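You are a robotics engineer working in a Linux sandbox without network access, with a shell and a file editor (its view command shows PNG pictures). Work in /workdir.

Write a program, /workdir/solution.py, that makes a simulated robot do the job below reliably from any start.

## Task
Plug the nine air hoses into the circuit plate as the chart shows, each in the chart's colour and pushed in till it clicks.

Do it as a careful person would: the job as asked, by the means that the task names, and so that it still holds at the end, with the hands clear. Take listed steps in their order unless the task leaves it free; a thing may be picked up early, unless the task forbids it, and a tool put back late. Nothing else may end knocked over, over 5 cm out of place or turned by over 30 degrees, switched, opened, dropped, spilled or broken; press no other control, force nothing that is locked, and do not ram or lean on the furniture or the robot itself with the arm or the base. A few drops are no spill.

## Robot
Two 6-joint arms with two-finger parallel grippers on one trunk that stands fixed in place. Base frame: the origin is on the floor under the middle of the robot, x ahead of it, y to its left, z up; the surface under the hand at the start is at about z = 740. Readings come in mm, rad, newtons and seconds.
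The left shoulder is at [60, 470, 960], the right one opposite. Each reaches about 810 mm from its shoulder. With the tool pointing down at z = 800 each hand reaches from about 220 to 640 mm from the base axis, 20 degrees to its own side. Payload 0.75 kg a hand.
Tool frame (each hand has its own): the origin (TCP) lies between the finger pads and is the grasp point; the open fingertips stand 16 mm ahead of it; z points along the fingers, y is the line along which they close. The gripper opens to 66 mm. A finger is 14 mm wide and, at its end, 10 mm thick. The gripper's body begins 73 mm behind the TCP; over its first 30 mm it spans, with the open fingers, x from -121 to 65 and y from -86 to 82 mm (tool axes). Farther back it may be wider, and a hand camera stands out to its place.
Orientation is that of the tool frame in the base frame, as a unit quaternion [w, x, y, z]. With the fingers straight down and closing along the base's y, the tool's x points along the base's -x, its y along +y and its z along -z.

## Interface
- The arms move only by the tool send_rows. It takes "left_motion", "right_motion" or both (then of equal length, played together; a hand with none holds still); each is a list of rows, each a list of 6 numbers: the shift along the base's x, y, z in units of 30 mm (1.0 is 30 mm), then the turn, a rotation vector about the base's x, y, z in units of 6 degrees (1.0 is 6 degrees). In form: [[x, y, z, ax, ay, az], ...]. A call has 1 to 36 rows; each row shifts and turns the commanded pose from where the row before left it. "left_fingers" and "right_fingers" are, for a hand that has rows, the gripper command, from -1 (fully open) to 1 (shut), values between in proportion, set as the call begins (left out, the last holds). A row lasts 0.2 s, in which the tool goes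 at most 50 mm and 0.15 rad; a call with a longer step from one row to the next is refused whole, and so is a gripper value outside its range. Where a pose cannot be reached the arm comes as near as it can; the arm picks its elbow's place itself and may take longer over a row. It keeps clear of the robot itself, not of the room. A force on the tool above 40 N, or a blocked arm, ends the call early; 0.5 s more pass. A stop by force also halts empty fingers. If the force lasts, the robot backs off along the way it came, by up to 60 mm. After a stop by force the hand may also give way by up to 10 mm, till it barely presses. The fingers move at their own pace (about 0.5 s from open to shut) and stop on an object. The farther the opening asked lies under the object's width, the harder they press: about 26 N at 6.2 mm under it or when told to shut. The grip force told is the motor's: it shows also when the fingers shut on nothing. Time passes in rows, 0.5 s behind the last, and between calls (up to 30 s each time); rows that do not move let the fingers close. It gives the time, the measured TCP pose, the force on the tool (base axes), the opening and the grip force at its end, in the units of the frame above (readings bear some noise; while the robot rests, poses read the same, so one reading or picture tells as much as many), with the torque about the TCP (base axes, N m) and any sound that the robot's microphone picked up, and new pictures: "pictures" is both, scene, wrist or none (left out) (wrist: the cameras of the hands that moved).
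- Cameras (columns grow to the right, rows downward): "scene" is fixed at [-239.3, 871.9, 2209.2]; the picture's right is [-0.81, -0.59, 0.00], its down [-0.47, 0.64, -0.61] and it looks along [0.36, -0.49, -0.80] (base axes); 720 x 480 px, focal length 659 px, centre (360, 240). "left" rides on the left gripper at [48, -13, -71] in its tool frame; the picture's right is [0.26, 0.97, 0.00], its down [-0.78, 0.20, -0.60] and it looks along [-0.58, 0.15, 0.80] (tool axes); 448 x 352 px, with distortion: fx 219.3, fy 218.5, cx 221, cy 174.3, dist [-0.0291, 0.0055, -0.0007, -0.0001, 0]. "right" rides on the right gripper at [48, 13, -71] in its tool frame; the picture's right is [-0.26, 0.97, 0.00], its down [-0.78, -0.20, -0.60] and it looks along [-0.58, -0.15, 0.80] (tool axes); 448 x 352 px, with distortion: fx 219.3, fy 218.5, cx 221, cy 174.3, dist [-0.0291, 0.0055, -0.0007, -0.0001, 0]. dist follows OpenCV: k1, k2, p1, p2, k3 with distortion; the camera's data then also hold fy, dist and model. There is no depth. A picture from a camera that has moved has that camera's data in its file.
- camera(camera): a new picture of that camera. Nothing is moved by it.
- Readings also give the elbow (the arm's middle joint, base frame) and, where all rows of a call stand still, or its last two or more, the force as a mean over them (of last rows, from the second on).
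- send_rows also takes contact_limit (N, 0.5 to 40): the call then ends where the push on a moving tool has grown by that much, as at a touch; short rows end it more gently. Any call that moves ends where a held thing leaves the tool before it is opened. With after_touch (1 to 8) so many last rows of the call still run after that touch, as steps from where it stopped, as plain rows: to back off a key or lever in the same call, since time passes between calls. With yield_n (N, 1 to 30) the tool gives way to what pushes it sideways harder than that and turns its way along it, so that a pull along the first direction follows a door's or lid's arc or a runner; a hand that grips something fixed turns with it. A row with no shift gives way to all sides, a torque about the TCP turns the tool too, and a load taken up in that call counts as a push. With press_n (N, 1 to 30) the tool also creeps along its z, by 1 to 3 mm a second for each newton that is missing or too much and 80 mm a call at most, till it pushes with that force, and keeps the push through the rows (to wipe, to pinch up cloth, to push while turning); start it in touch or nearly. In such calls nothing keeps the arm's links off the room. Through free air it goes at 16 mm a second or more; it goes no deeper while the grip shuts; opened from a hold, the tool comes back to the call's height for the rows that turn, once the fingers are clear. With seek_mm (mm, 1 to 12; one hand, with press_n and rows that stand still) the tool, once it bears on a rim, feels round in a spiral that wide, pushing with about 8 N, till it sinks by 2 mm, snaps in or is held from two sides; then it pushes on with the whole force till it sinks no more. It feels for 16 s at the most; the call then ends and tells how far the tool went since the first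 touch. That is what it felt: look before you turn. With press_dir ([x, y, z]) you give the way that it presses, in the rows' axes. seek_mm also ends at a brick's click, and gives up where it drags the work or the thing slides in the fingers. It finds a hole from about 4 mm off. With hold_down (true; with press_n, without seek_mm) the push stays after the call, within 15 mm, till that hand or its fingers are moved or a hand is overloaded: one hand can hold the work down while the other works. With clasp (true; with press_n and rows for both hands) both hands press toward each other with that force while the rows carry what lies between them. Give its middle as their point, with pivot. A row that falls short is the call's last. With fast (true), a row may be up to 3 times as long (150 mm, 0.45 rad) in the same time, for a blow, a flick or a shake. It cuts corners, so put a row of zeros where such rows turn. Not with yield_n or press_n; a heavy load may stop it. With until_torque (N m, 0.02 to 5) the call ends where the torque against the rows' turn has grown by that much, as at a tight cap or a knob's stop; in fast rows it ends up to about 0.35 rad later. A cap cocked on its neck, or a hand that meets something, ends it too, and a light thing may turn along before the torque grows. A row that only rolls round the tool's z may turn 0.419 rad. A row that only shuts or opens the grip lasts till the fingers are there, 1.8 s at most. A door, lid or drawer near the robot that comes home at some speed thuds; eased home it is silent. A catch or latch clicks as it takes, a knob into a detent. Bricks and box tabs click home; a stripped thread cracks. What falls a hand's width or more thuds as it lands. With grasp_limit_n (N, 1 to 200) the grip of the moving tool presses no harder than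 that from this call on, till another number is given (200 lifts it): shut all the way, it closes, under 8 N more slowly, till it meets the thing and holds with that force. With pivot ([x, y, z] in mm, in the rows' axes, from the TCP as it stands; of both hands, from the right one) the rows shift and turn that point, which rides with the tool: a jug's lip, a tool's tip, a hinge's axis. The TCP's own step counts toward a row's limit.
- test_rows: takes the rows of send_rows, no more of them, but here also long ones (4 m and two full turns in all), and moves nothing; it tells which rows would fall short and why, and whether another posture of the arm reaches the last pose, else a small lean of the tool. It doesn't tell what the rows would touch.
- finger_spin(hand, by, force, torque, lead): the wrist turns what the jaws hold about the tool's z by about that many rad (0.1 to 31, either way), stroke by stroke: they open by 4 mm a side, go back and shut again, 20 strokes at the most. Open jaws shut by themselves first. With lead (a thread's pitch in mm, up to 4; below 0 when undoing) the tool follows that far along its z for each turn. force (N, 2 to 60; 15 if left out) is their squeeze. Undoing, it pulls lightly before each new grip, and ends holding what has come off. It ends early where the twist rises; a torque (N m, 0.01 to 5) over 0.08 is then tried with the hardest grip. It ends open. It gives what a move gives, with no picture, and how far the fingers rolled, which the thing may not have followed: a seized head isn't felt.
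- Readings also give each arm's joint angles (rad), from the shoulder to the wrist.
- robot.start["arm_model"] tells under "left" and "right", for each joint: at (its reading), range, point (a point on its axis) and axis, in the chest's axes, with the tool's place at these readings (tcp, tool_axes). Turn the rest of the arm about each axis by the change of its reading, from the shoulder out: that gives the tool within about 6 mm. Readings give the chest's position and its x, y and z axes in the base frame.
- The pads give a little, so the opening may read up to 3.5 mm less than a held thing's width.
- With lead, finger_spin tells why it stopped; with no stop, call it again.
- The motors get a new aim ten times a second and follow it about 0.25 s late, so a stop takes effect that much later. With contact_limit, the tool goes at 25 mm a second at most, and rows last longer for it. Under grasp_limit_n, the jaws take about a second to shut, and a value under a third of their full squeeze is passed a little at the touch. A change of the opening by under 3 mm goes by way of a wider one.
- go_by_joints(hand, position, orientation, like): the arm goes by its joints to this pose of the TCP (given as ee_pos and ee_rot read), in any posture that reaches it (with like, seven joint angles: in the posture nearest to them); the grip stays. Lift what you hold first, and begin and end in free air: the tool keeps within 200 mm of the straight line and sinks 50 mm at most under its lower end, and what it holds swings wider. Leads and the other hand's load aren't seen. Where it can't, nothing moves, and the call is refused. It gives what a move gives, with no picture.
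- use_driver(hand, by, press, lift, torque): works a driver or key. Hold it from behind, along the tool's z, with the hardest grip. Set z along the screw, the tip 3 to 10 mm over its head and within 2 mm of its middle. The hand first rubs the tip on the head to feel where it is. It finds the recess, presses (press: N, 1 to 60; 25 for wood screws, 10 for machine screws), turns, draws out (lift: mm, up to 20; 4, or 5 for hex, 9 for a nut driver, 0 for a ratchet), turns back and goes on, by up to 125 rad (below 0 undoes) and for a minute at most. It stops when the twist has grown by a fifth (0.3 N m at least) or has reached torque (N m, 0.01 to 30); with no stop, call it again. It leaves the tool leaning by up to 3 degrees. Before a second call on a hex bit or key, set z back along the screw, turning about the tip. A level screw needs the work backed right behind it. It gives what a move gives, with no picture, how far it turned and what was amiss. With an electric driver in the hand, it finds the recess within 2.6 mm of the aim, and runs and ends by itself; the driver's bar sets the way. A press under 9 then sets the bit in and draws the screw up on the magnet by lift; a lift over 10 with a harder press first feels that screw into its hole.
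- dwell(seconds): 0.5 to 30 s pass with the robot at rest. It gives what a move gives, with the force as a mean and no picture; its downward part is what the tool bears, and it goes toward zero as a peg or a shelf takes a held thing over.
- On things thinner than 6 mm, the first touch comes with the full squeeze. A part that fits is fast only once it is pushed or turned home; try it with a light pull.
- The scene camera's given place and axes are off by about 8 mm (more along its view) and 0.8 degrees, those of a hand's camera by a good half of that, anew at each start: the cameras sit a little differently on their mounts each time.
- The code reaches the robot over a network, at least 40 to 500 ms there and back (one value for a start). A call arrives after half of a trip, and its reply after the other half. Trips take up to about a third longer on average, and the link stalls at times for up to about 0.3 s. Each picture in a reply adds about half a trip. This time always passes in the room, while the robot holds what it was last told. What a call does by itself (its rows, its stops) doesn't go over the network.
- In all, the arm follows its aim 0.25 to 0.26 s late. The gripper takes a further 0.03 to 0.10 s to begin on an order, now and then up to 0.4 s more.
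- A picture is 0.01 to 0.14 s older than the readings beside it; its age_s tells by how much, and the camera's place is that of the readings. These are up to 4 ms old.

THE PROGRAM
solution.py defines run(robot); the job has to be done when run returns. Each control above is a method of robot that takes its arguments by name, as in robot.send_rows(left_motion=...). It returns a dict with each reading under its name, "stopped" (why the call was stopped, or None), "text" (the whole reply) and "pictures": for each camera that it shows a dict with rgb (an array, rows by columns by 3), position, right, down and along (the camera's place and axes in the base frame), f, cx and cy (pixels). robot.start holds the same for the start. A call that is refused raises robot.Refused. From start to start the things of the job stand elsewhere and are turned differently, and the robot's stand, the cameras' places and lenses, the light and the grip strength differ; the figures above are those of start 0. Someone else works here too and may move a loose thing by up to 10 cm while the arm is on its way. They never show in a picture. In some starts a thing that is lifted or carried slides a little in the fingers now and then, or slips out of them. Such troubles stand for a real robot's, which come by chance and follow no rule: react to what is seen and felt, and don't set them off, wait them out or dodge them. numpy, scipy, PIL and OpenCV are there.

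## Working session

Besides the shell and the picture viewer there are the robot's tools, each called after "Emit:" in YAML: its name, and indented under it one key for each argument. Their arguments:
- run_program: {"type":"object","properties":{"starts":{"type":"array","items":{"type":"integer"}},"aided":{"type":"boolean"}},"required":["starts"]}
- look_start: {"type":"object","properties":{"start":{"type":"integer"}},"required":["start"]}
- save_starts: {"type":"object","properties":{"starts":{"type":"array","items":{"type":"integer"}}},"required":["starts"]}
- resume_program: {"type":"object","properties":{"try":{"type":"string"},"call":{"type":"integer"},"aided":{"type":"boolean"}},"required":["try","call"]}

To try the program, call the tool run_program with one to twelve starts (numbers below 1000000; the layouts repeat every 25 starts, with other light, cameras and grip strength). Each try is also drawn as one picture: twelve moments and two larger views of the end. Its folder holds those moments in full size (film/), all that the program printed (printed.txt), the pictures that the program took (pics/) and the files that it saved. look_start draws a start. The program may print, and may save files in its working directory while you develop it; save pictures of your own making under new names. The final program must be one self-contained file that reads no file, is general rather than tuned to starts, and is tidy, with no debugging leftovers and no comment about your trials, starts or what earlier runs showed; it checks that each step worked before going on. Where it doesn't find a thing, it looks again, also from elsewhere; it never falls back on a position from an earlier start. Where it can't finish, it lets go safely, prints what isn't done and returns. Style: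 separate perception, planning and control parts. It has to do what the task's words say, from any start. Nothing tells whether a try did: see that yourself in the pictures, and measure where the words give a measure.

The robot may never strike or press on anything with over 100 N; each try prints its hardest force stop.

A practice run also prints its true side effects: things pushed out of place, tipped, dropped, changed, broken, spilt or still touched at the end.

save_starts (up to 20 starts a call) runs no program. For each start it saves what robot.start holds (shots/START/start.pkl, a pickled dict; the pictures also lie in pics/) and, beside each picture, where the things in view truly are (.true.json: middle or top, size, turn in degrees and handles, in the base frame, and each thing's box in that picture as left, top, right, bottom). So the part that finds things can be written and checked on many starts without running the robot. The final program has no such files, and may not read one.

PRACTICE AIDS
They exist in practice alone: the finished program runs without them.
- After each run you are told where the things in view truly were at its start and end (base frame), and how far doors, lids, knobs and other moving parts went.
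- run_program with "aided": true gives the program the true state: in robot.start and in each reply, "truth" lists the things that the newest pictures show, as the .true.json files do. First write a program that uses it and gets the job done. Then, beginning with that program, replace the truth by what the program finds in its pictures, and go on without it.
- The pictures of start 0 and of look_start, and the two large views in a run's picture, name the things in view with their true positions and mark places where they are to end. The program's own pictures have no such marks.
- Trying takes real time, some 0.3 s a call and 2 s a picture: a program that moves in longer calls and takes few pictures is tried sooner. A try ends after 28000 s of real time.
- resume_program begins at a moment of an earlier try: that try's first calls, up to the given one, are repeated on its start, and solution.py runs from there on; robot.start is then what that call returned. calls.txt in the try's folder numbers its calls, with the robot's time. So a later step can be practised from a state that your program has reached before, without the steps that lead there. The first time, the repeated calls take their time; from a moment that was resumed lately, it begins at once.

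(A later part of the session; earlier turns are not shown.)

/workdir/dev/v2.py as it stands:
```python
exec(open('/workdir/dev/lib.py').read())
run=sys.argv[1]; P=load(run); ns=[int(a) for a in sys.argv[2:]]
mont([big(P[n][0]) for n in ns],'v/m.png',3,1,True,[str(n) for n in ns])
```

View /workdir/v/m.png

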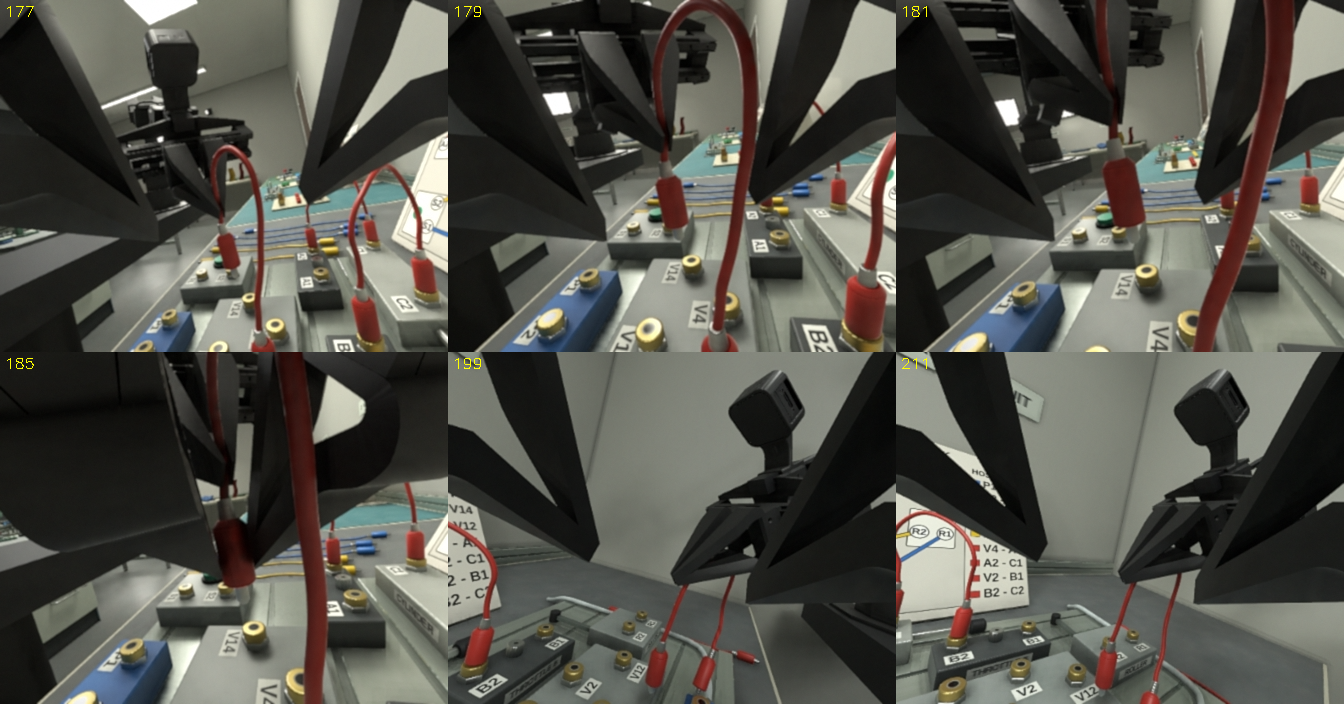

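```bash
cd /workdir; grep -n "heard" runs/027_start83/log.txt | grep -v snap | cut -c1-600; grep -E "SEATED|TROUBLE|heard.: .(pop|thud)|>> (review|begin)" runs/027_start87/log.txt | cut -c1-200
```

```text
337:195 send_rows t=405.8 right n=18 p=[380.5, -107.7, 897.4] F=[2.7, 2.8, -0.8] w=2.7   {'right hand out of reach, approached as far as the arm can': "row 15 (row 15: the arm can't take that pose from this posture; short by 5.0 mm and 0.035 rad)", 'heard': 'pop'}
   # >> begin red ('A2', 'C1')
   # SEATED C1 left 0 [-0.33  0.41 -1.66] [ 0.25  1.05 -8.83]
   # SEATED A2 right 0 [-0.48 -0.23 -1.78] [ 0.12 -0.29 -9.56]
   # >> begin red ('B2', 'C2')
   # SEATED C2 right 0 [ 0.47 -0.25 -1.67] [ 1.48 -0.24 -9.29]
   # SEATED B2 left 0 [ 0.04  0.08 -1.36] [  2.99   0.95 -10.39]
   # >> begin red ('V2', 'B1')
   # SEATED B1 right 0 [ 1.27 -0.19 -1.08] [ 1.18 -0.47 -9.27]
   # SEATED V2 left 0 [ 0.38  0.57 -1.29] [ 1.09  0.85 -9.51]
   # >> begin red ('V4', 'A1')
   # SEATED A1 left 0 [ 0.31  0.65 -0.96] [ 1.36  1.06 -9.52]
   # SEATED V4 right 0 [ 0.84  0.25 -2.58] [ 0.98  0.42 -9.94]
   # >> begin yellow ('R2', 'V12')
   # SEATED R2 right 0 [-1.08 -0.07 -1.88] [-0.66 -0.21 -8.52]
   # SEATED V12 left 0 [-0.13 -0.08 -1.65] [ 0.52  0.06 -8.97]
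   # >> begin blue ('P3', 'R1')
   # SEATED P3 left 0 [-0.47 -0.12 -1.5 ] [  0.04  -0.12 -10.2 ]
   # SEATED R1 right 0 [-1.94  0.17 -1.61] [-1.41  0.37 -7.55]
   # >> begin blue ('P2', 'V1')
   # SEATED V1 right 0 [-1.69  1.31 -1.6 ] [-0.88  0.63 -8.91]
403 send_rows t=807.6 right n=18 p=[325.8, -331.7, 1027.0] F=[-0.5, 0.4, 1.9] w=26.4   {'heard': 'pop'}
   # TROUBLE Setback: the plug has shifted in the fingers
   # SEATED P2 left 0 [ 0.17 -0.09 -1.23] [ 0.16  0.01 -8.17]
   # >> begin yellow ('S2', 'V14')
   # SEATED V14 left 0 [-0.89 -0.   -0.76] [ 2.15  1.41 -9.75]
   # SEATED S2 right 0 [ 0.1  -0.15 -1.14] [ 0.64 -0.07 -9.83]
   # >> begin blue ('P1', 'S1')
   # SEATED P1 left 1 [-0.52  1.04 -1.48] [ 3.55  1.63 -9.83]
   # SEATED S1 left 0 [-0.43 -0.62 -2.36] [-0.28 -0.56 -9.22]
   # >> review
   # >> begin blue ('P2', 'V1')
   # TROUBLE Setback: no way found to take the loose blue hose
   # TROUBLE Setback: no way found to take the loose blue hose
   # TROUBLE Setback: no way found to take the loose blue hose
   # TROUBLE Setback: no way found to take the loose blue hose
   # TROUBLE Setback: no way found to take the loose blue hose
   # TROUBLE Setback: no way found to take the loose blue hose
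   # TROUBLE Setback: no way found to take the loose blue hose
   # TROUBLE Setback: no way found to take the loose blue hose
```

View /workdir/runs/027_start87/film.png

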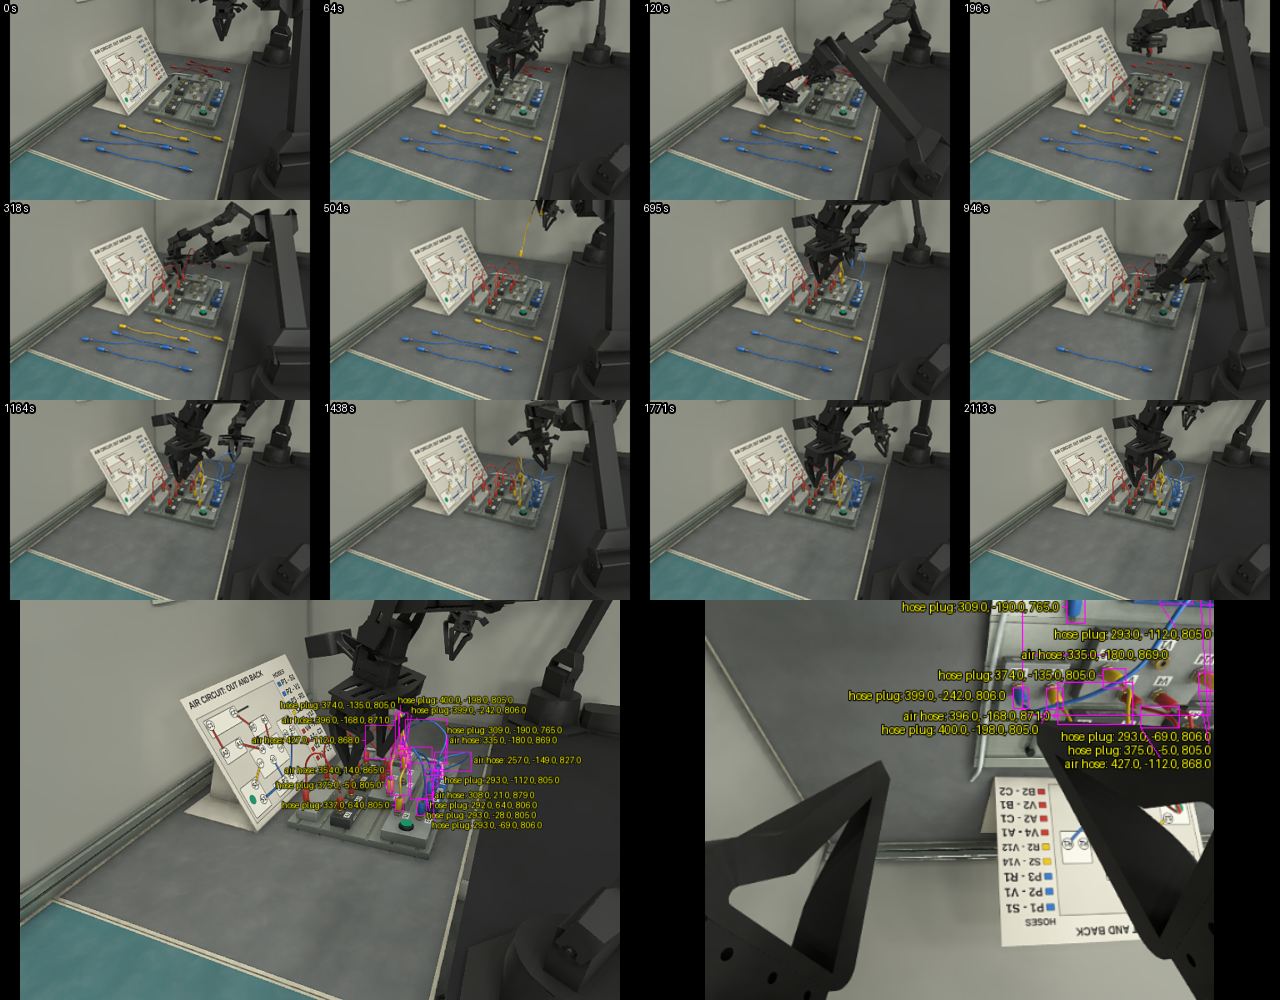

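```bash
cd /workdir; export OMP_NUM_THREADS=1 OPENBLAS_NUM_THREADS=1; sed -n '/^38[5-9] /,/^44[0-9] /p' runs/027_start87/log.txt | cut -c1-200 | head -120; python3 dev/v2.py 027_start87 $(grep camera runs/027_start87/log.txt | awk '$1>385 && $1<425 {print $1}' | head -9)
```

```text
385 send_rows t=769.4 right n=2 p=[339.1, 22.9, 989.0] F=[7.8, 8.1, -0.9] w=65.9   
   # left [-1.86  1.38  4.    0.07 -0.25  0.27]
   # >> close right
386 send_rows t=771.0 right n=3 p=[338.2, 22.8, 988.8] F=[7.0, 6.9, 0.5] w=12.3 {'right_fingers': 1.0}  
387 camera {'camera': 'right'}
   # expected [-3.   0.2  8.6] ax[ 0.81 -0.    0.59] q0.94 ang 54.0 got [-2.8  0.2  8.9] ax[0.88 0.01 0.48] q0.81 ang 61.2
388 send_rows t=773.4 left n=6 p=[298.1, 92.9, 1163.1] F=[5.6, -9.0, 6.0] w=12.4   
   # CHECKPOINT 388 388
   # >> bring_first right ('V1', 'P2')
389 send_rows t=785.6 left n=32 p=[362.5, -1.0, 1019.9] F=[-1.0, 2.2, 0.8] w=12.4 right n=32 p=[359.9, -86.1, 901.3] F=[0.1, 0.7, 1.6] w=12.4   
390 send_rows t=787.7 left n=7 p=[361.4, -0.2, 966.7] F=[1.0, -0.2, 3.3] w=12.4 right n=7 p=[359.5, -89.5, 844.7] F=[-1.5, -6.2, 2.3] w=12.3   
   # >> plug_in
391 send_rows t=789.4 right n=5 p=[360.2, -85.8, 832.2] F=[-2.0, -6.6, 2.9] w=12.3   
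392 camera {'camera': 'right'}
   # held [-2.4  1.2  8.8] ax[0.88 0.02 0.48] q0.71 ang 61.2 port True [ 0.24 -0.46 -0.18]
393 send_rows t=791.1 right n=3 p=[359.8, -85.4, 823.9] F=[0.0, 0.8, 2.6] w=12.3   
394 send_rows t=792.2 right n=2 p=[359.8, -86.7, 817.7] F=[-0.8, -0.6, 2.7] w=12.3   
   # above [-1.02  0.21  3.81] for [-0.5  0.   0. ]
395 send_rows t=793.3 right n=2 p=[359.3, -85.7, 812.4] F=[-3.7, -4.3, 4.4] w=12.3   
   # landing [-1.69  1.31 -1.6 ]
396 send_rows t=794.4 right n=2 p=[359.2, -86.0, 810.6] F=[-1.5, -3.7, 8.5] w=12.3   
   # push 5 [-1.69  1.16 -3.45]
397 send_rows t=795.5 right n=2 p=[359.5, -85.9, 809.0] F=[-2.5, -4.1, 14.0] w=12.3   
   # push 8 [-1.24  1.09 -5.02]
398 send_rows t=796.5 right n=2 p=[359.5, -85.7, 807.6] F=[-2.3, -4.1, 14.3] w=12.3   
   # push 11 [-1.08  0.98 -6.38]
399 send_rows t=797.6 right n=2 p=[359.7, -85.6, 805.1] F=[-3.1, -7.2, 17.4] w=12.3   {'heard': 'snap'}
   # push 13 [-0.82  0.7  -8.91]
   # SEATED V1 right 0 [-1.69  1.31 -1.6 ] [-0.88  0.63 -8.91]
400 send_rows t=799.2 right n=4 p=[359.4, -85.4, 805.1] F=[-1.9, -2.9, 0.5] w=12.3   
   # >> let_go right
401 send_rows t=800.6 right n=3 p=[359.4, -85.3, 805.2] F=[-1.3, -1.6, -0.5] w=26.4 {'right_fingers': 0.21212121212121215}  
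402 send_rows t=802.8 right n=7 p=[358.5, -86.8, 853.7] F=[2.1, 6.2, -4.8] w=26.4   
403 send_rows t=807.6 right n=18 p=[325.8, -331.7, 1027.0] F=[-0.5, 0.4, 1.9] w=26.4   {'heard': 'pop'}
   # CHECKPOINT 403 403
   # >> bring_second left P2
404 send_rows t=813.7 left n=23 p=[279.3, -63.0, 902.9] F=[-4.0, 5.7, 1.0] w=12.4   
   # >> plug_in
405 send_rows t=816.2 left n=9 p=[282.0, -61.4, 841.9] F=[-1.3, 0.5, 3.0] w=12.4   
406 camera {'camera': 'left'}
   # held [-1.3  1.3 17.3] ax[ 0.84 -0.03  0.54] q0.48 ang 57.6 port True [ 0.31  0.22 -0.29]
   # TROUBLE Setback: the plug has shifted in the fingers
   # >> regroup
407 dwell t=818.4  {'seconds': 1.0}  
408 send_rows t=820.1 left n=5 p=[282.4, -60.3, 859.2] F=[1.6, -2.7, -5.8] w=12.4   
409 camera {'camera': 'left'}
   # CHECKPOINT 409 409
   # >> bring_second left P2
410 send_rows t=822.7 left n=6 p=[279.6, -60.2, 899.5] F=[1.3, -1.7, -4.1] w=12.4   
   # >> plug_in
411 send_rows t=825.3 left n=9 p=[280.6, -62.1, 843.0] F=[1.4, -1.3, 1.7] w=12.4   
412 camera {'camera': 'left'}
   # held [ 0.   0.5 14.6] ax[ 0.85 -0.03  0.53] q0.56 ang 58.2 port True [ 0.5   0.36 -0.46]
413 send_rows t=827.0 left n=3 p=[279.6, -59.5, 830.0] F=[0.2, 1.2, 3.1] w=12.4   
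414 send_rows t=828.1 left n=2 p=[281.0, -60.1, 827.4] F=[-3.1, 4.9, 4.1] w=12.4   
   # above [-0.6   1.01  4.76] for [-0.5  0.   0. ]
415 send_rows t=829.4 left n=3 p=[280.0, -61.0, 821.5] F=[-3.7, 8.2, 6.9] w=12.4   
   # landing [ 0.17 -0.09 -1.23]
416 send_rows t=830.6 left n=3 p=[280.1, -60.8, 818.8] F=[-3.9, 9.7, 9.9] w=12.4   
   # push 5 [-0.08 -0.   -3.94]
417 send_rows t=831.9 left n=3 p=[280.3, -60.9, 814.6] F=[-3.7, 7.3, 10.7] w=12.4   {'heard': 'snap'}
   # push 8 [ 0.02 -0.16 -8.17]
   # SEATED P2 left 0 [ 0.17 -0.09 -1.23] [ 0.16  0.01 -8.17]
418 send_rows t=833.4 left n=4 p=[280.2, -61.1, 814.4] F=[-2.1, 6.6, 1.2] w=12.4   
   # >> let_go left
419 send_rows t=834.9 left n=3 p=[280.9, -61.3, 815.3] F=[-0.1, 1.1, -0.4] w=26.6 {'left_fingers': 0.21212121212121215}  
420 send_rows t=837.0 left n=7 p=[278.1, -12.2, 849.0] F=[3.2, -6.8, -5.0] w=26.6   
421 send_rows t=841.3 left n=18 p=[335.8, 324.6, 1033.2] F=[1.9, -1.5, -3.8] w=26.6   
   # >> begin yellow ('S2', 'V14')
   # CHECKPOINT 421 421
   # >> find_hose
422 send_rows t=851.3 left n=10 p=[484.6, 176.8, 886.9] F=[-11.8, 7.9, -1.1] w=65.8 {'left_fingers': -1.0}  
423 camera {'camera': 'left'}
424 send_rows t=855.7 left n=13 p=[254.8, 190.2, 889.2] F=[6.1, -5.6, -1.6] w=65.8 {'left_fingers': -1.0}  
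425 camera {'camera': 'left'}
   # PICK 0.51 [232.3 195.5 745.8] ax[-1.    0.07  0.  ] q1.00 ang -89.9 left 54.0 False
   # >> pick left
426 send_rows t=858.5 left n=6 p=[238.7, 191.7, 801.0] F=[-4.2, 4.5, 1.1] w=28.2 {'left_fingers': 0.1515151515151515}  
427 camera {'camera': 'left'}
428 send_rows t=860.8 left n=6 p=[240.5, 192.2, 764.1] F=[-3.9, 3.8, 2.0] w=28.2   
429 camera {'camera': 'left'}
   # >> settle left
430 send_rows t=862.4 left n=3 p=[240.9, 192.8, 755.1] F=[2.5, -1.4, 2.1] w=28.2   
431 send_rows t=863.5 left n=2 p=[238.2, 193.8, 754.1] F=[4.2, -4.8, -5.0] w=28.2   
   # left [ 1.02 -0.19  3.08 -0.28 -0.26  0.06]
   # >> settle left
432 send_rows t=864.8 left n=3 p=[238.4, 194.1, 752.8] F=[1.5, -1.8, 5.8] w=28.2   
   # left [ 0.85 -0.49 -0.6  -0.02  0.06  0.1 ]
   # >> close left
433 send_rows t=866.3 left n=3 p=[239.3, 194.9, 753.0] F=[2.9, -2.1, 5.2] w=12.3 {'left_fingers': 1.0}  
434 camera {'camera': 'left'}
   # expected [-0.5 -1.2 12.8] ax[ 0.81 -0.    0.59] q1.00 ang 54.0 got [-1.7  1.2 14.2] ax[ 0.84 -0.02  0.54] q0.65 ang 57.1
435 send_rows t=869.0 left n=8 p=[263.0, 189.5, 820.1] F=[-0.9, -0.3, -5.3] w=12.3   
436 send_rows t=873.4 left n=18 p=[260.4, 185.7, 1157.8] F=[0.4, -0.4, -3.4] w=12.3   
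   # CHECKPOINT 436 436
   # >> hand_over
437 send_rows t=876.3 left n=8 p=[300.1, 91.1, 1158.5] F=[-4.2, 6.5, -5.9] w=12.3   
438 send_rows t=881.2 right n=21 p=[385.5, -49.5, 1050.9] F=[-7.6, -5.6, -0.9] w=65.9 {'right_fingers': -1.0}  
439 camera {'camera': 'right'}
   # hanging [344.8  41.4 985. ] ax[-0.11  0.3  -0.95] q0.96 ang -173.4
440 send_rows t=884.0 right n=8 p=[374.3, -4.9, 999.7] F=[-0.6, -0.8, 2.1] w=65.9   
```

View /workdir/v/m.png

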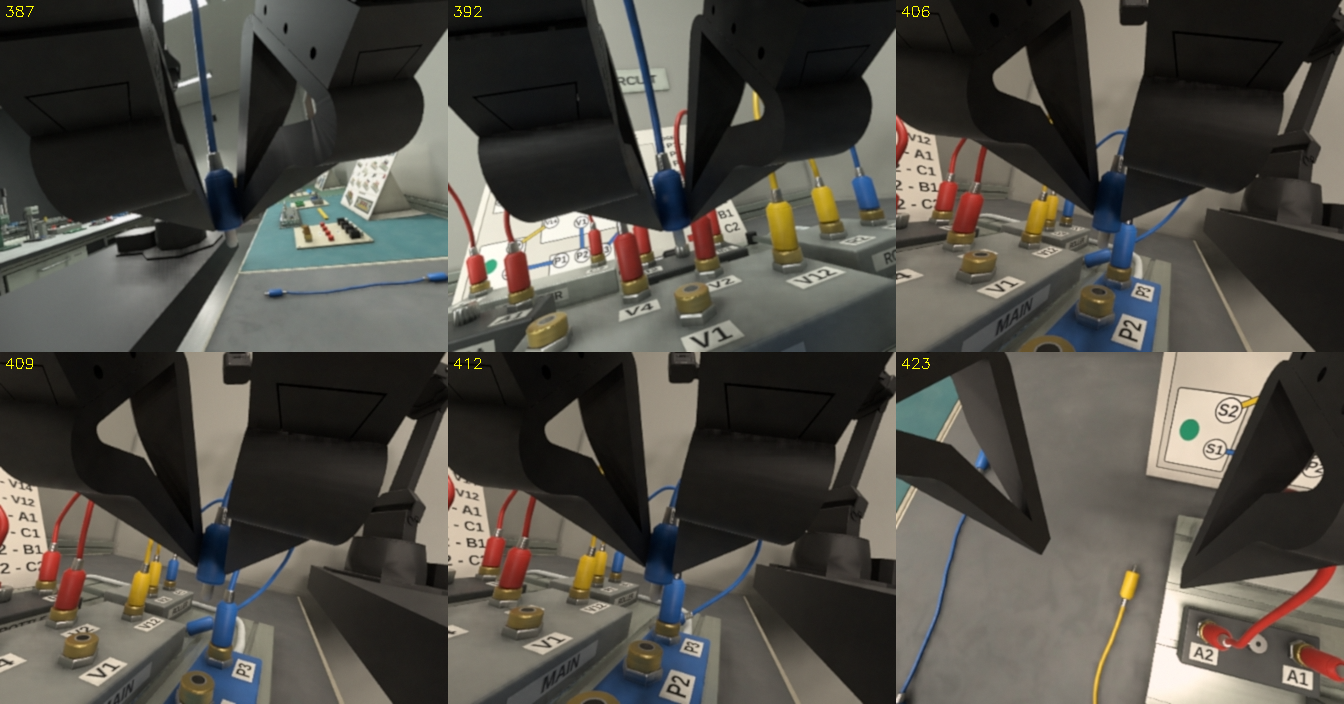

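```bash
cd /workdir; export OMP_NUM_THREADS=1 OPENBLAS_NUM_THREADS=1; sed -n '/>> review/,$p' runs/027_start87/log.txt | cut -c1-150 | head -75; python3 dev/v2.py 027_start87 $(sed -n '/>> retrieve/,$p' runs/027_start87/log.txt | grep camera | awk '{print $1}' | head -12)
```

```text
   # >> review
555 send_rows t=1237.8 left n=12 p=[290.2, 15.4, 961.7] F=[-5.1, 9.6, -3.3] w=66.1 {'left_fingers': -1.0}  
556 camera {'camera': 'left'}
557 send_rows t=1242.0 left n=7 p=[420.6, 48.5, 962.0] F=[-10.0, 12.3, -3.4] w=66.1 {'left_fingers': -1.0}  
558 camera {'camera': 'left'}
559 send_rows t=1246.8 left n=11 p=[338.8, 327.7, 1032.9] F=[5.3, -3.5, 2.7] w=66.1   
560 send_rows t=1250.3 right n=10 p=[363.1, -92.3, 970.6] F=[-9.6, -8.8, -2.3] w=65.8 {'right_fingers': -1.0}  
561 camera {'camera': 'right'}
562 send_rows t=1254.5 right n=7 p=[432.5, -205.1, 974.0] F=[12.3, 6.3, 1.4] w=65.8 {'right_fingers': -1.0}  
563 camera {'camera': 'right'}
564 send_rows t=1258.7 right n=7 p=[425.9, -71.5, 965.1] F=[-9.7, -8.7, -1.6] w=65.8 {'right_fingers': -1.0}  
565 camera {'camera': 'right'}
566 send_rows t=1263.8 right n=12 p=[328.6, -332.7, 1029.1] F=[5.4, 3.5, 1.5] w=65.8   
   # >> begin blue ('P2', 'V1')
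   # CHECKPOINT 566 566
   # >> retrieve
567 send_rows t=1267.7 right n=11 p=[315.7, -76.3, 974.0] F=[-5.8, -8.4, -2.1] w=65.8 {'right_fingers': -1.0}  
568 camera {'camera': 'right'}
569 send_rows t=1271.7 right n=6 p=[314.1, -146.3, 974.1] F=[7.1, 7.8, 0.9] w=65.8   
570 camera {'camera': 'right'}
571 send_rows t=1276.2 right n=9 p=[325.9, -331.4, 1027.2] F=[4.7, 3.2, 1.7] w=65.8   
   # loose [ 310.2 -188.8  764.3] ax[ 0.8   0.19 -0.56] q0.79 ang 125.1 False False
   # cost 537.56
572 send_rows t=1282.4 right n=11 p=[362.5, -75.8, 966.2] F=[-5.9, -7.8, -2.0] w=65.8 {'right_fingers': -1.0}  
573 camera {'camera': 'right'}
574 send_rows t=1286.2 right n=6 p=[360.1, -144.5, 965.7] F=[6.8, 7.1, 0.4] w=65.8   
575 camera {'camera': 'right'}
576 send_rows t=1290.7 right n=9 p=[326.3, -332.0, 1028.3] F=[4.3, 3.1, 3.6] w=65.8   
   # loose [ 310.5 -187.4  766.9] ax[ 0.93  0.34 -0.12] q0.89 ang 97.4 False False
   # cost 517.49
577 send_rows t=1295.7 left n=12 p=[309.1, 23.8, 963.3] F=[-4.3, 9.8, -3.1] w=66.1 {'left_fingers': -1.0}  
578 camera {'camera': 'left'}
579 send_rows t=1301.4 left n=6 p=[310.7, 94.2, 961.5] F=[6.2, -8.7, 1.5] w=66.1   
580 camera {'camera': 'left'}
581 send_rows t=1306.0 left n=10 p=[335.1, 328.0, 1030.4] F=[4.8, -3.4, 2.6] w=66.1   
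582 send_rows t=1311.2 left n=12 p=[260.6, 22.8, 965.3] F=[-5.1, 9.3, -2.7] w=66.1 {'left_fingers': -1.0}  
583 camera {'camera': 'left'}
584 send_rows t=1315.2 left n=6 p=[261.1, 93.3, 963.9] F=[5.1, -9.2, 1.5] w=66.1   
585 camera {'camera': 'left'}
586 send_rows t=1319.8 left n=10 p=[335.2, 326.5, 1032.8] F=[5.2, -3.2, 1.5] w=66.1   
587 send_rows t=1324.1 right n=11 p=[205.7, -72.9, 970.9] F=[-4.1, -7.1, -2.6] w=65.8 {'right_fingers': -1.0}  
588 camera {'camera': 'right'}
589 send_rows t=1328.0 right n=6 p=[203.3, -144.1, 970.9] F=[4.2, 7.9, 0.7] w=65.8   
590 camera {'camera': 'right'}
591 send_rows t=1332.6 right n=10 p=[326.2, -333.4, 1028.5] F=[5.3, 2.4, 1.4] w=65.8   
   # loose [ 311.3 -188.6  766.5] ax[ 0.87  0.17 -0.46] q0.99 ang 117.7 False False
   # cost 510.34
592 send_rows t=1337.5 right n=9 p=[258.7, -167.9, 970.6] F=[-4.6, -4.7, -2.2] w=65.8 {'right_fingers': -1.0}  
593 camera {'camera': 'right'}
594 send_rows t=1341.2 right n=6 p=[255.9, -237.0, 969.9] F=[5.0, 5.0, 1.3] w=65.8   
595 camera {'camera': 'right'}
596 send_rows t=1345.6 right n=9 p=[325.3, -331.7, 1027.6] F=[5.0, 3.3, 2.1] w=65.8   
   # loose [ 312.  -188.5  765.3] ax[ 0.88  0.26 -0.41] q0.98 ang 114.9 False False
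   # cost 506.03
597 send_rows t=1349.9 right n=10 p=[369.7, -168.5, 971.5] F=[-7.6, -5.2, -1.6] w=65.8 {'right_fingers': -1.0}  
598 camera {'camera': 'right'}
599 send_rows t=1353.8 right n=6 p=[368.9, -237.6, 970.6] F=[8.2, 4.8, 1.1] w=65.8   
600 camera {'camera': 'right'}
601 send_rows t=1358.3 right n=9 p=[325.4, -332.3, 1027.8] F=[4.9, 2.7, 2.7] w=65.8   
   # loose [ 310.7 -188.6  767.2] ax[ 0.81  0.3  -0.51] q0.91 ang 122.4 False False
   # cost 513.74
   # TROUBLE Setback: no way found to take the loose blue hose
   # >> regroup
602 dwell t=1362.4  {'seconds': 1.0}  
   # CHECKPOINT 602 602
   # >> retrieve
603 send_rows t=1366.0 right n=10 p=[318.1, -74.5, 974.5] F=[-6.1, -8.3, -2.2] w=65.8 {'right_fingers': -1.0}  
604 camera {'camera': 'right'}
605 send_rows t=1370.0 right n=6 p=[319.3, -141.5, 974.0] F=[7.9, 6.9, 0.8] w=65.8   
606 camera {'camera': 'right'}
607 send_rows t=1374.4 right n=9 p=[324.7, -331.3, 1029.3] F=[4.8, 3.0, 3.2] w=65.8   
   # loose [ 310.  -188.9  763.8] ax[ 0.82  0.21 -0.54] q0.81 ang 123.4 False False
   # cost 535.21
608 send_rows t=1380.9 right n=11 p=[363.1, -75.2, 965.7] F=[-5.7, -8.9, -2.1] w=65.8 {'right_fingers': -1.0}  
609 camera {'camera': 'right'}
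```

View /workdir/v/m.png

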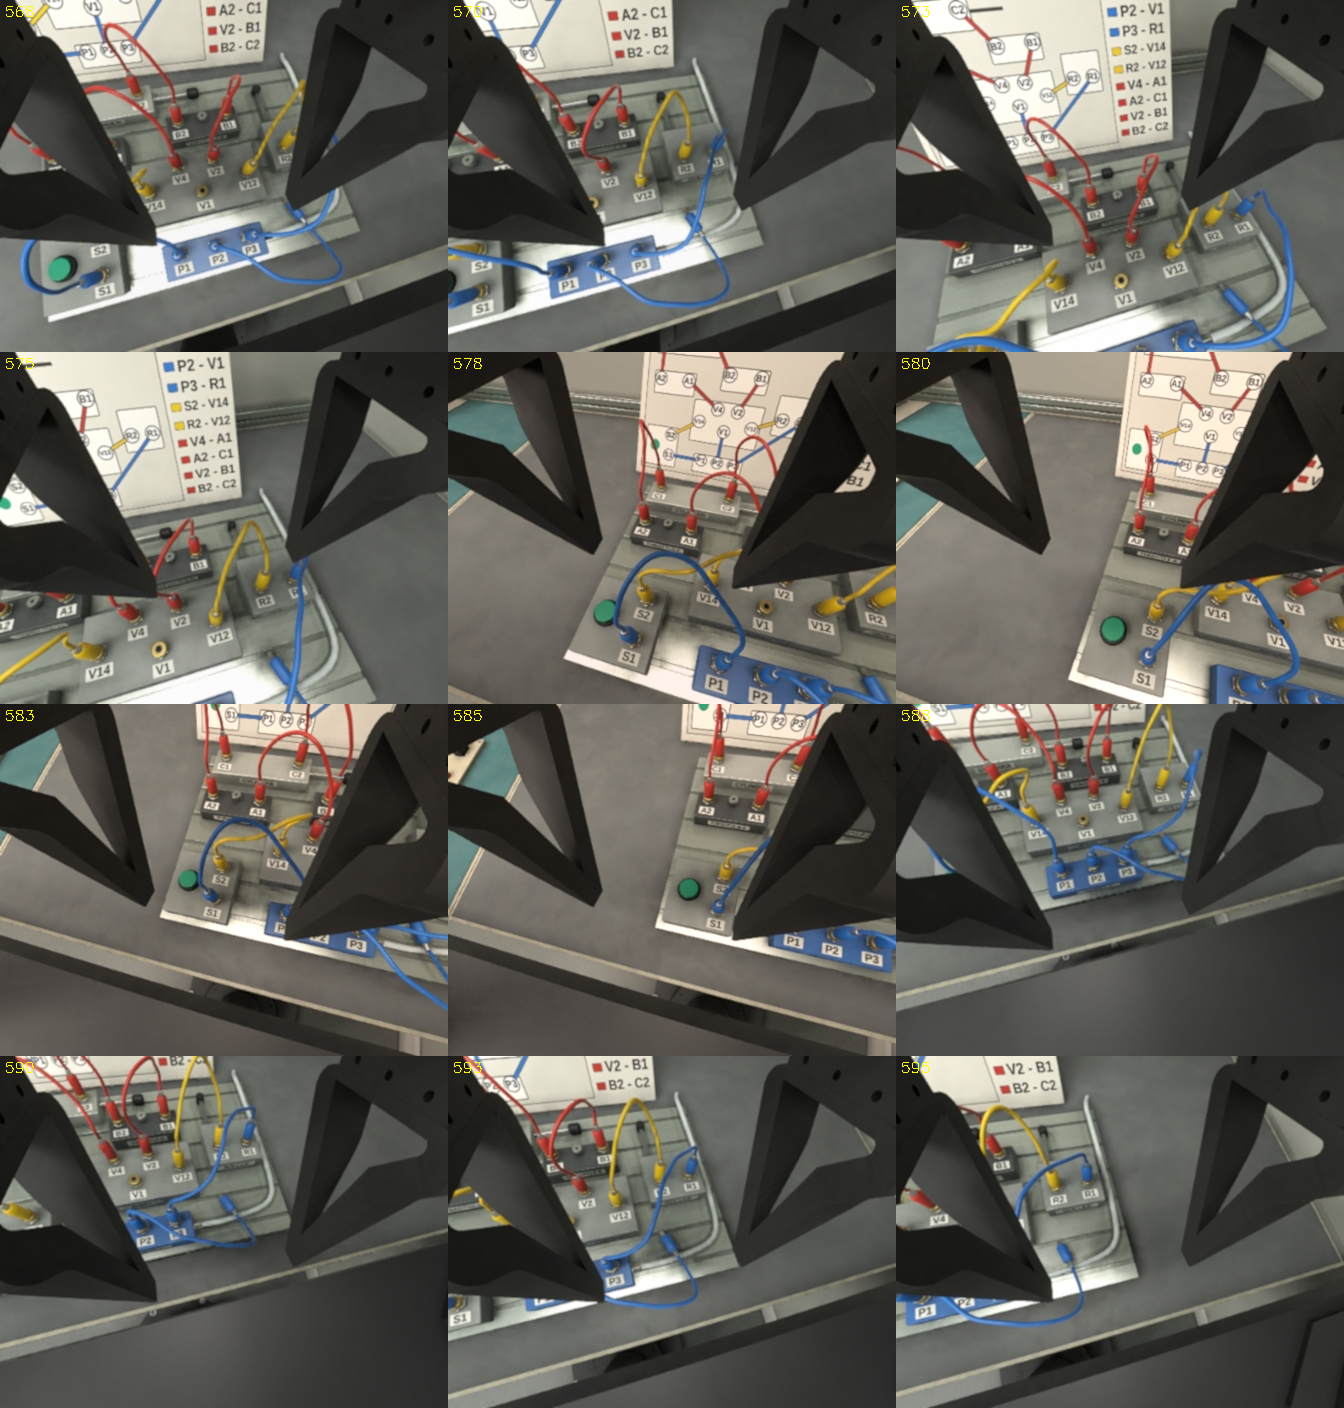

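```bash
cd /workdir; for r in 78 86 77; do echo == $r; grep -E "SEATED|TROUBLE|heard.: .(pop|thud)|>> (review|begin|retrieve|pull_clear|pass_on)|PINCH" runs/027_start$r/log.txt | cut -c1-130; done; sed -n '/^94 /,/^108 /p' runs/027_start86/log.txt | cut -c1-180
```

```text
== 78
   # >> begin red ('A2', 'C1')
   # SEATED C1 left 0 [-0.49 -0.27 -1.96] [-0.35  0.06 -9.3 ]
   # SEATED A2 right 0 [-0.96 -0.57 -2.79] [ -0.9   -0.5  -10.55]
   # >> begin red ('B2', 'C2')
   # SEATED C2 right 0 [-0.2   0.03 -1.11] [-0.1   0.14 -9.26]
   # SEATED B2 left 0 [-1.05  0.09 -1.94] [-0.63  0.62 -8.84]
   # >> begin red ('V2', 'B1')
   # TROUBLE Setback: the plug has shifted in the fingers
   # >> pass_on right
   # SEATED B1 right 1 [-0.24  0.04 -0.73] [ 0.1   0.15 -8.88]
   # SEATED V2 left 0 [-1.28  0.19 -2.49] [-0.83  0.6  -9.89]
   # >> begin red ('V4', 'A1')
   # TROUBLE Setback: a move has failed: the way is out of reach
   # >> pass_on left
   # SEATED A1 left 0 [-0.85  0.15 -0.96] [ 0.09  0.42 -9.16]
   # SEATED V4 right 0 [-2.69  0.78 -1.97] [-1.8   0.71 -8.92]
   # >> begin yellow ('R2', 'V12')
   # SEATED R2 right 1 [-1.84  0.31 -1.3 ] [-0.98  0.29 -8.77]
   # SEATED V12 left 0 [ 0.42  0.51 -1.55] [ 0.36  0.72 -9.98]
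   # >> begin blue ('P3', 'R1')
== 86
   # >> begin red ('A2', 'C1')
   # SEATED C1 left 0 [-0.92 -0.34 -1.82] [-0.38 -0.05 -9.13]
   # SEATED A2 right 0 [-0.54  0.18 -0.84] [-0.69 -0.18 -9.22]
   # >> begin red ('B2', 'C2')
   # TROUBLE Setback: the plug has shifted in the fingers
   # >> pass_on right
   # SEATED C2 right 0 [-0.04 -0.37 -1.7 ] [-0.76  0.46 -8.99]
   # SEATED B2 left 0 [-1.49 -0.03 -2.33] [-1.1  -0.04 -8.91]
   # >> begin red ('V2', 'B1')
   # TROUBLE Setback: the fingers have missed the plug
   # >> pass_on right
   # TROUBLE Setback: the plug does not click into B1
   # SEATED B1 right 3 [-2.72  0.11 -2.23] [-2.28  0.12 -8.58]
   # SEATED V2 left 0 [-0.85 -0.53 -0.93] [-1.   -0.08 -8.82]
   # >> begin red ('V4', 'A1')
   # SEATED A1 left 0 [-1.47 -0.16 -1.72] [-1.14 -0.   -7.74]
   # SEATED V4 right 1 [-1.84  0.27 -2.47] [-1.35  0.16 -9.33]
   # >> begin yellow ('R2', 'V12')
   # SEATED R2 right 1 [-0.47  0.51 -0.82] [-0.23  0.33 -9.02]
   # SEATED V12 left 1 [-1.96 -0.29 -2.56] [-1.35 -0.37 -9.04]
   # >> begin blue ('P3', 'R1')
   # SEATED P3 left 0 [-0.86 -0.24 -1.21] [-0.45 -0.19 -7.67]
   # SEATED R1 right 0 [-1.09 -0.39 -1.63] [-0.46 -0.01 -8.48]
   # >> begin blue ('P2', 'V1')
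   # SEATED V1 right 0 [-0.99  0.26 -1.4 ] [-0.76  0.22 -9.19]
   # SEATED P2 left 1 [-1.49  0.24 -1.75] [-0.64  0.27 -9.41]
   # >> begin yellow ('S2', 'V14')
   # SEATED V14 left 0 [-0.93  0.12 -2.03] [-0.54  0.05 -9.45]
   # SEATED S2 right 0 [-1.85  0.7  -2.43] [-1.48  0.35 -7.88]
   # >> begin blue ('P1', 'S1')
   # SEATED P1 left 0 [-0.76 -0.41 -2.23] [-0.19 -0.07 -9.95]
   # SEATED S1 left 0 [-1.85 -0.34 -2.81] [-1.28 -0.07 -9.3 ]
   # >> review
== 77
   # >> begin red ('A2', 'C1')
   # SEATED C1 left 0 [-1.3   0.06 -2.32] [-0.75  0.11 -9.33]
   # SEATED A2 right 0 [-0.38  0.51 -0.39] [-0.22  0.27 -9.27]
   # >> begin red ('B2', 'C2')
   # SEATED C2 right 0 [-1.3   0.11 -1.66] [-0.65 -0.02 -8.43]
   # SEATED B2 left 0 [-0.88 -0.18 -2.39] [-0.49  0.01 -9.12]
   # >> begin red ('V2', 'B1')
   # SEATED B1 right 0 [-0.05 -0.73 -1.24] [ 0.43 -0.86 -9.03]
   # SEATED V2 left 0 [-1.   -0.2  -2.67] [-0.76 -0.25 -8.99]
   # >> begin red ('V4', 'A1')
   # PINCH (np.float64(11.017957547039266), ('right', array([ 0.33,  0.84,  1.29, -0.  ,  1.01, -2.55])))
   # >> pull_clear right
   # SEATED A1 left 0 [-1.42  0.06 -1.28] [-0.76 -0.03 -9.18]
   # SEATED V4 right 0 [-1.04  0.18 -1.55] [-0.61  0.05 -8.61]
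   # >> begin yellow ('R2', 'V12')
   # SEATED R2 right 1 [-3.52  0.39 -2.29] [-2.36  0.23 -8.21]
   # SEATED V12 left 0 [-0.76  0.13 -2.41] [-0.56  0.19 -9.26]
   # >> begin blue ('P3', 'R1')
   # TROUBLE Setback: a move has failed: stopped in row 8 (left hand): the held thing left the tool; the commanded pose is now the
   # SEATED P3 left 0 [-0.94  0.2  -2.  ] [ 0.42  0.43 -9.69]
   # SEATED R1 right 0 [-0.12 -0.32 -1.42] [-0.3  -0.41 -8.51]
   # >> begin blue ('P2', 'V1')
   # SEATED V1 right 0 [-0.67  0.47 -1.78] [-0.04  0.33 -9.33]
   # SEATED P2 left 0 [-0.74  0.35 -1.52] [-0.6   0.2  -9.24]
   # >> begin yellow ('S2', 'V14')
   # SEATED V14 left 0 [-1.82  0.35 -2.53] [-0.97  0.36 -9.27]
   # SEATED S2 right 0 [-1.83  0.2  -2.47] [-1.25 -0.13 -9.47]
   # >> begin blue ('P1', 'S1')
   # SEATED P1 left 0 [-0.03  0.19 -1.85] [ 0.93  0.47 -9.12]
   # SEATED S1 left 0 [-1.86 -0.43 -2.5 ] [ -1.27  -0.31 -10.15]
   # >> review
94 send_rows t=191.5 left n=5 p=[422.9, -28.6, 992.2] F=[-0.2, 1.4, 2.6] w=66.4   
95 camera {'camera': 'left'}
   # hanging [418.2 -33.9 979.5] ax[-0.05  0.06 -1.  ] q0.98 ang -176.9
   # >> settle left
96 send_rows t=193.3 left n=4 p=[422.5, -28.3, 994.4] F=[-0.1, 0.6, -3.5] w=66.4   
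   # left [ 0.43 -0.38  0.37  0.27  0.    0.12]
   # >> close left
97 send_rows t=194.9 left n=3 p=[422.2, -28.9, 995.8] F=[3.5, -3.3, -1.1] w=12.4 {'left_fingers': 1.0}  
98 camera {'camera': 'left'}
   # expected [ 2.4  0.8 10. ] ax[0.81 0.   0.58] q0.98 ang 54.5 got [ 1.3  0.4 10. ] ax[ 0.81 -0.01  0.58] q0.88 ang 54.4
99 send_rows t=197.0 right n=6 p=[383.4, -102.6, 1112.2] F=[7.1, 9.4, 4.4] w=12.4   
   # CHECKPOINT 99 99
   # >> bring_first right ('C2', 'B2')
100 send_rows t=204.9 left n=23 p=[457.9, -5.2, 942.3] F=[-3.9, 7.4, 1.0] w=12.4 right n=23 p=[522.2, -20.6, 906.0] F=[-8.8, -6.1, 1.4] w=12.4   
101 send_rows t=206.9 left n=7 p=[459.0, -3.4, 887.9] F=[-0.5, -0.2, 3.1] w=12.4 right n=7 p=[521.5, -20.7, 850.9] F=[2.3, 0.8, 2.5] w=12.4   
   # >> plug_in
102 send_rows t=208.5 right n=5 p=[519.0, -20.1, 830.3] F=[-8.5, -6.3, 2.8] w=12.4   
103 camera {'camera': 'right'}
   # held [-3.6 -0.1 15.7] ax[0.85 0.02 0.52] q0.58 ang 58.4 port True [-0.19  0.14  0.26]
   # TROUBLE Setback: the plug has shifted in the fingers
   # >> regroup
104 dwell t=210.3  {'seconds': 1.0}  
105 send_rows t=212.1 left n=6 p=[458.5, -2.8, 909.2] F=[1.5, -2.4, -5.4] w=12.4 right n=6 p=[520.0, -23.3, 853.3] F=[3.2, 1.5, -5.6] w=12.4   
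106 camera {'camera': 'left'}
107 camera {'camera': 'right'}
   # CHECKPOINT 107 107
   # >> pass_on right
108 send_rows t=219.2 left n=24 p=[375.4, 93.2, 1119.9] F=[0.8, -1.0, 2.7] w=12.4 right n=24 p=[419.1, 22.7, 984.5] F=[1.2, 0.6, 2.9] w=12.4   
```

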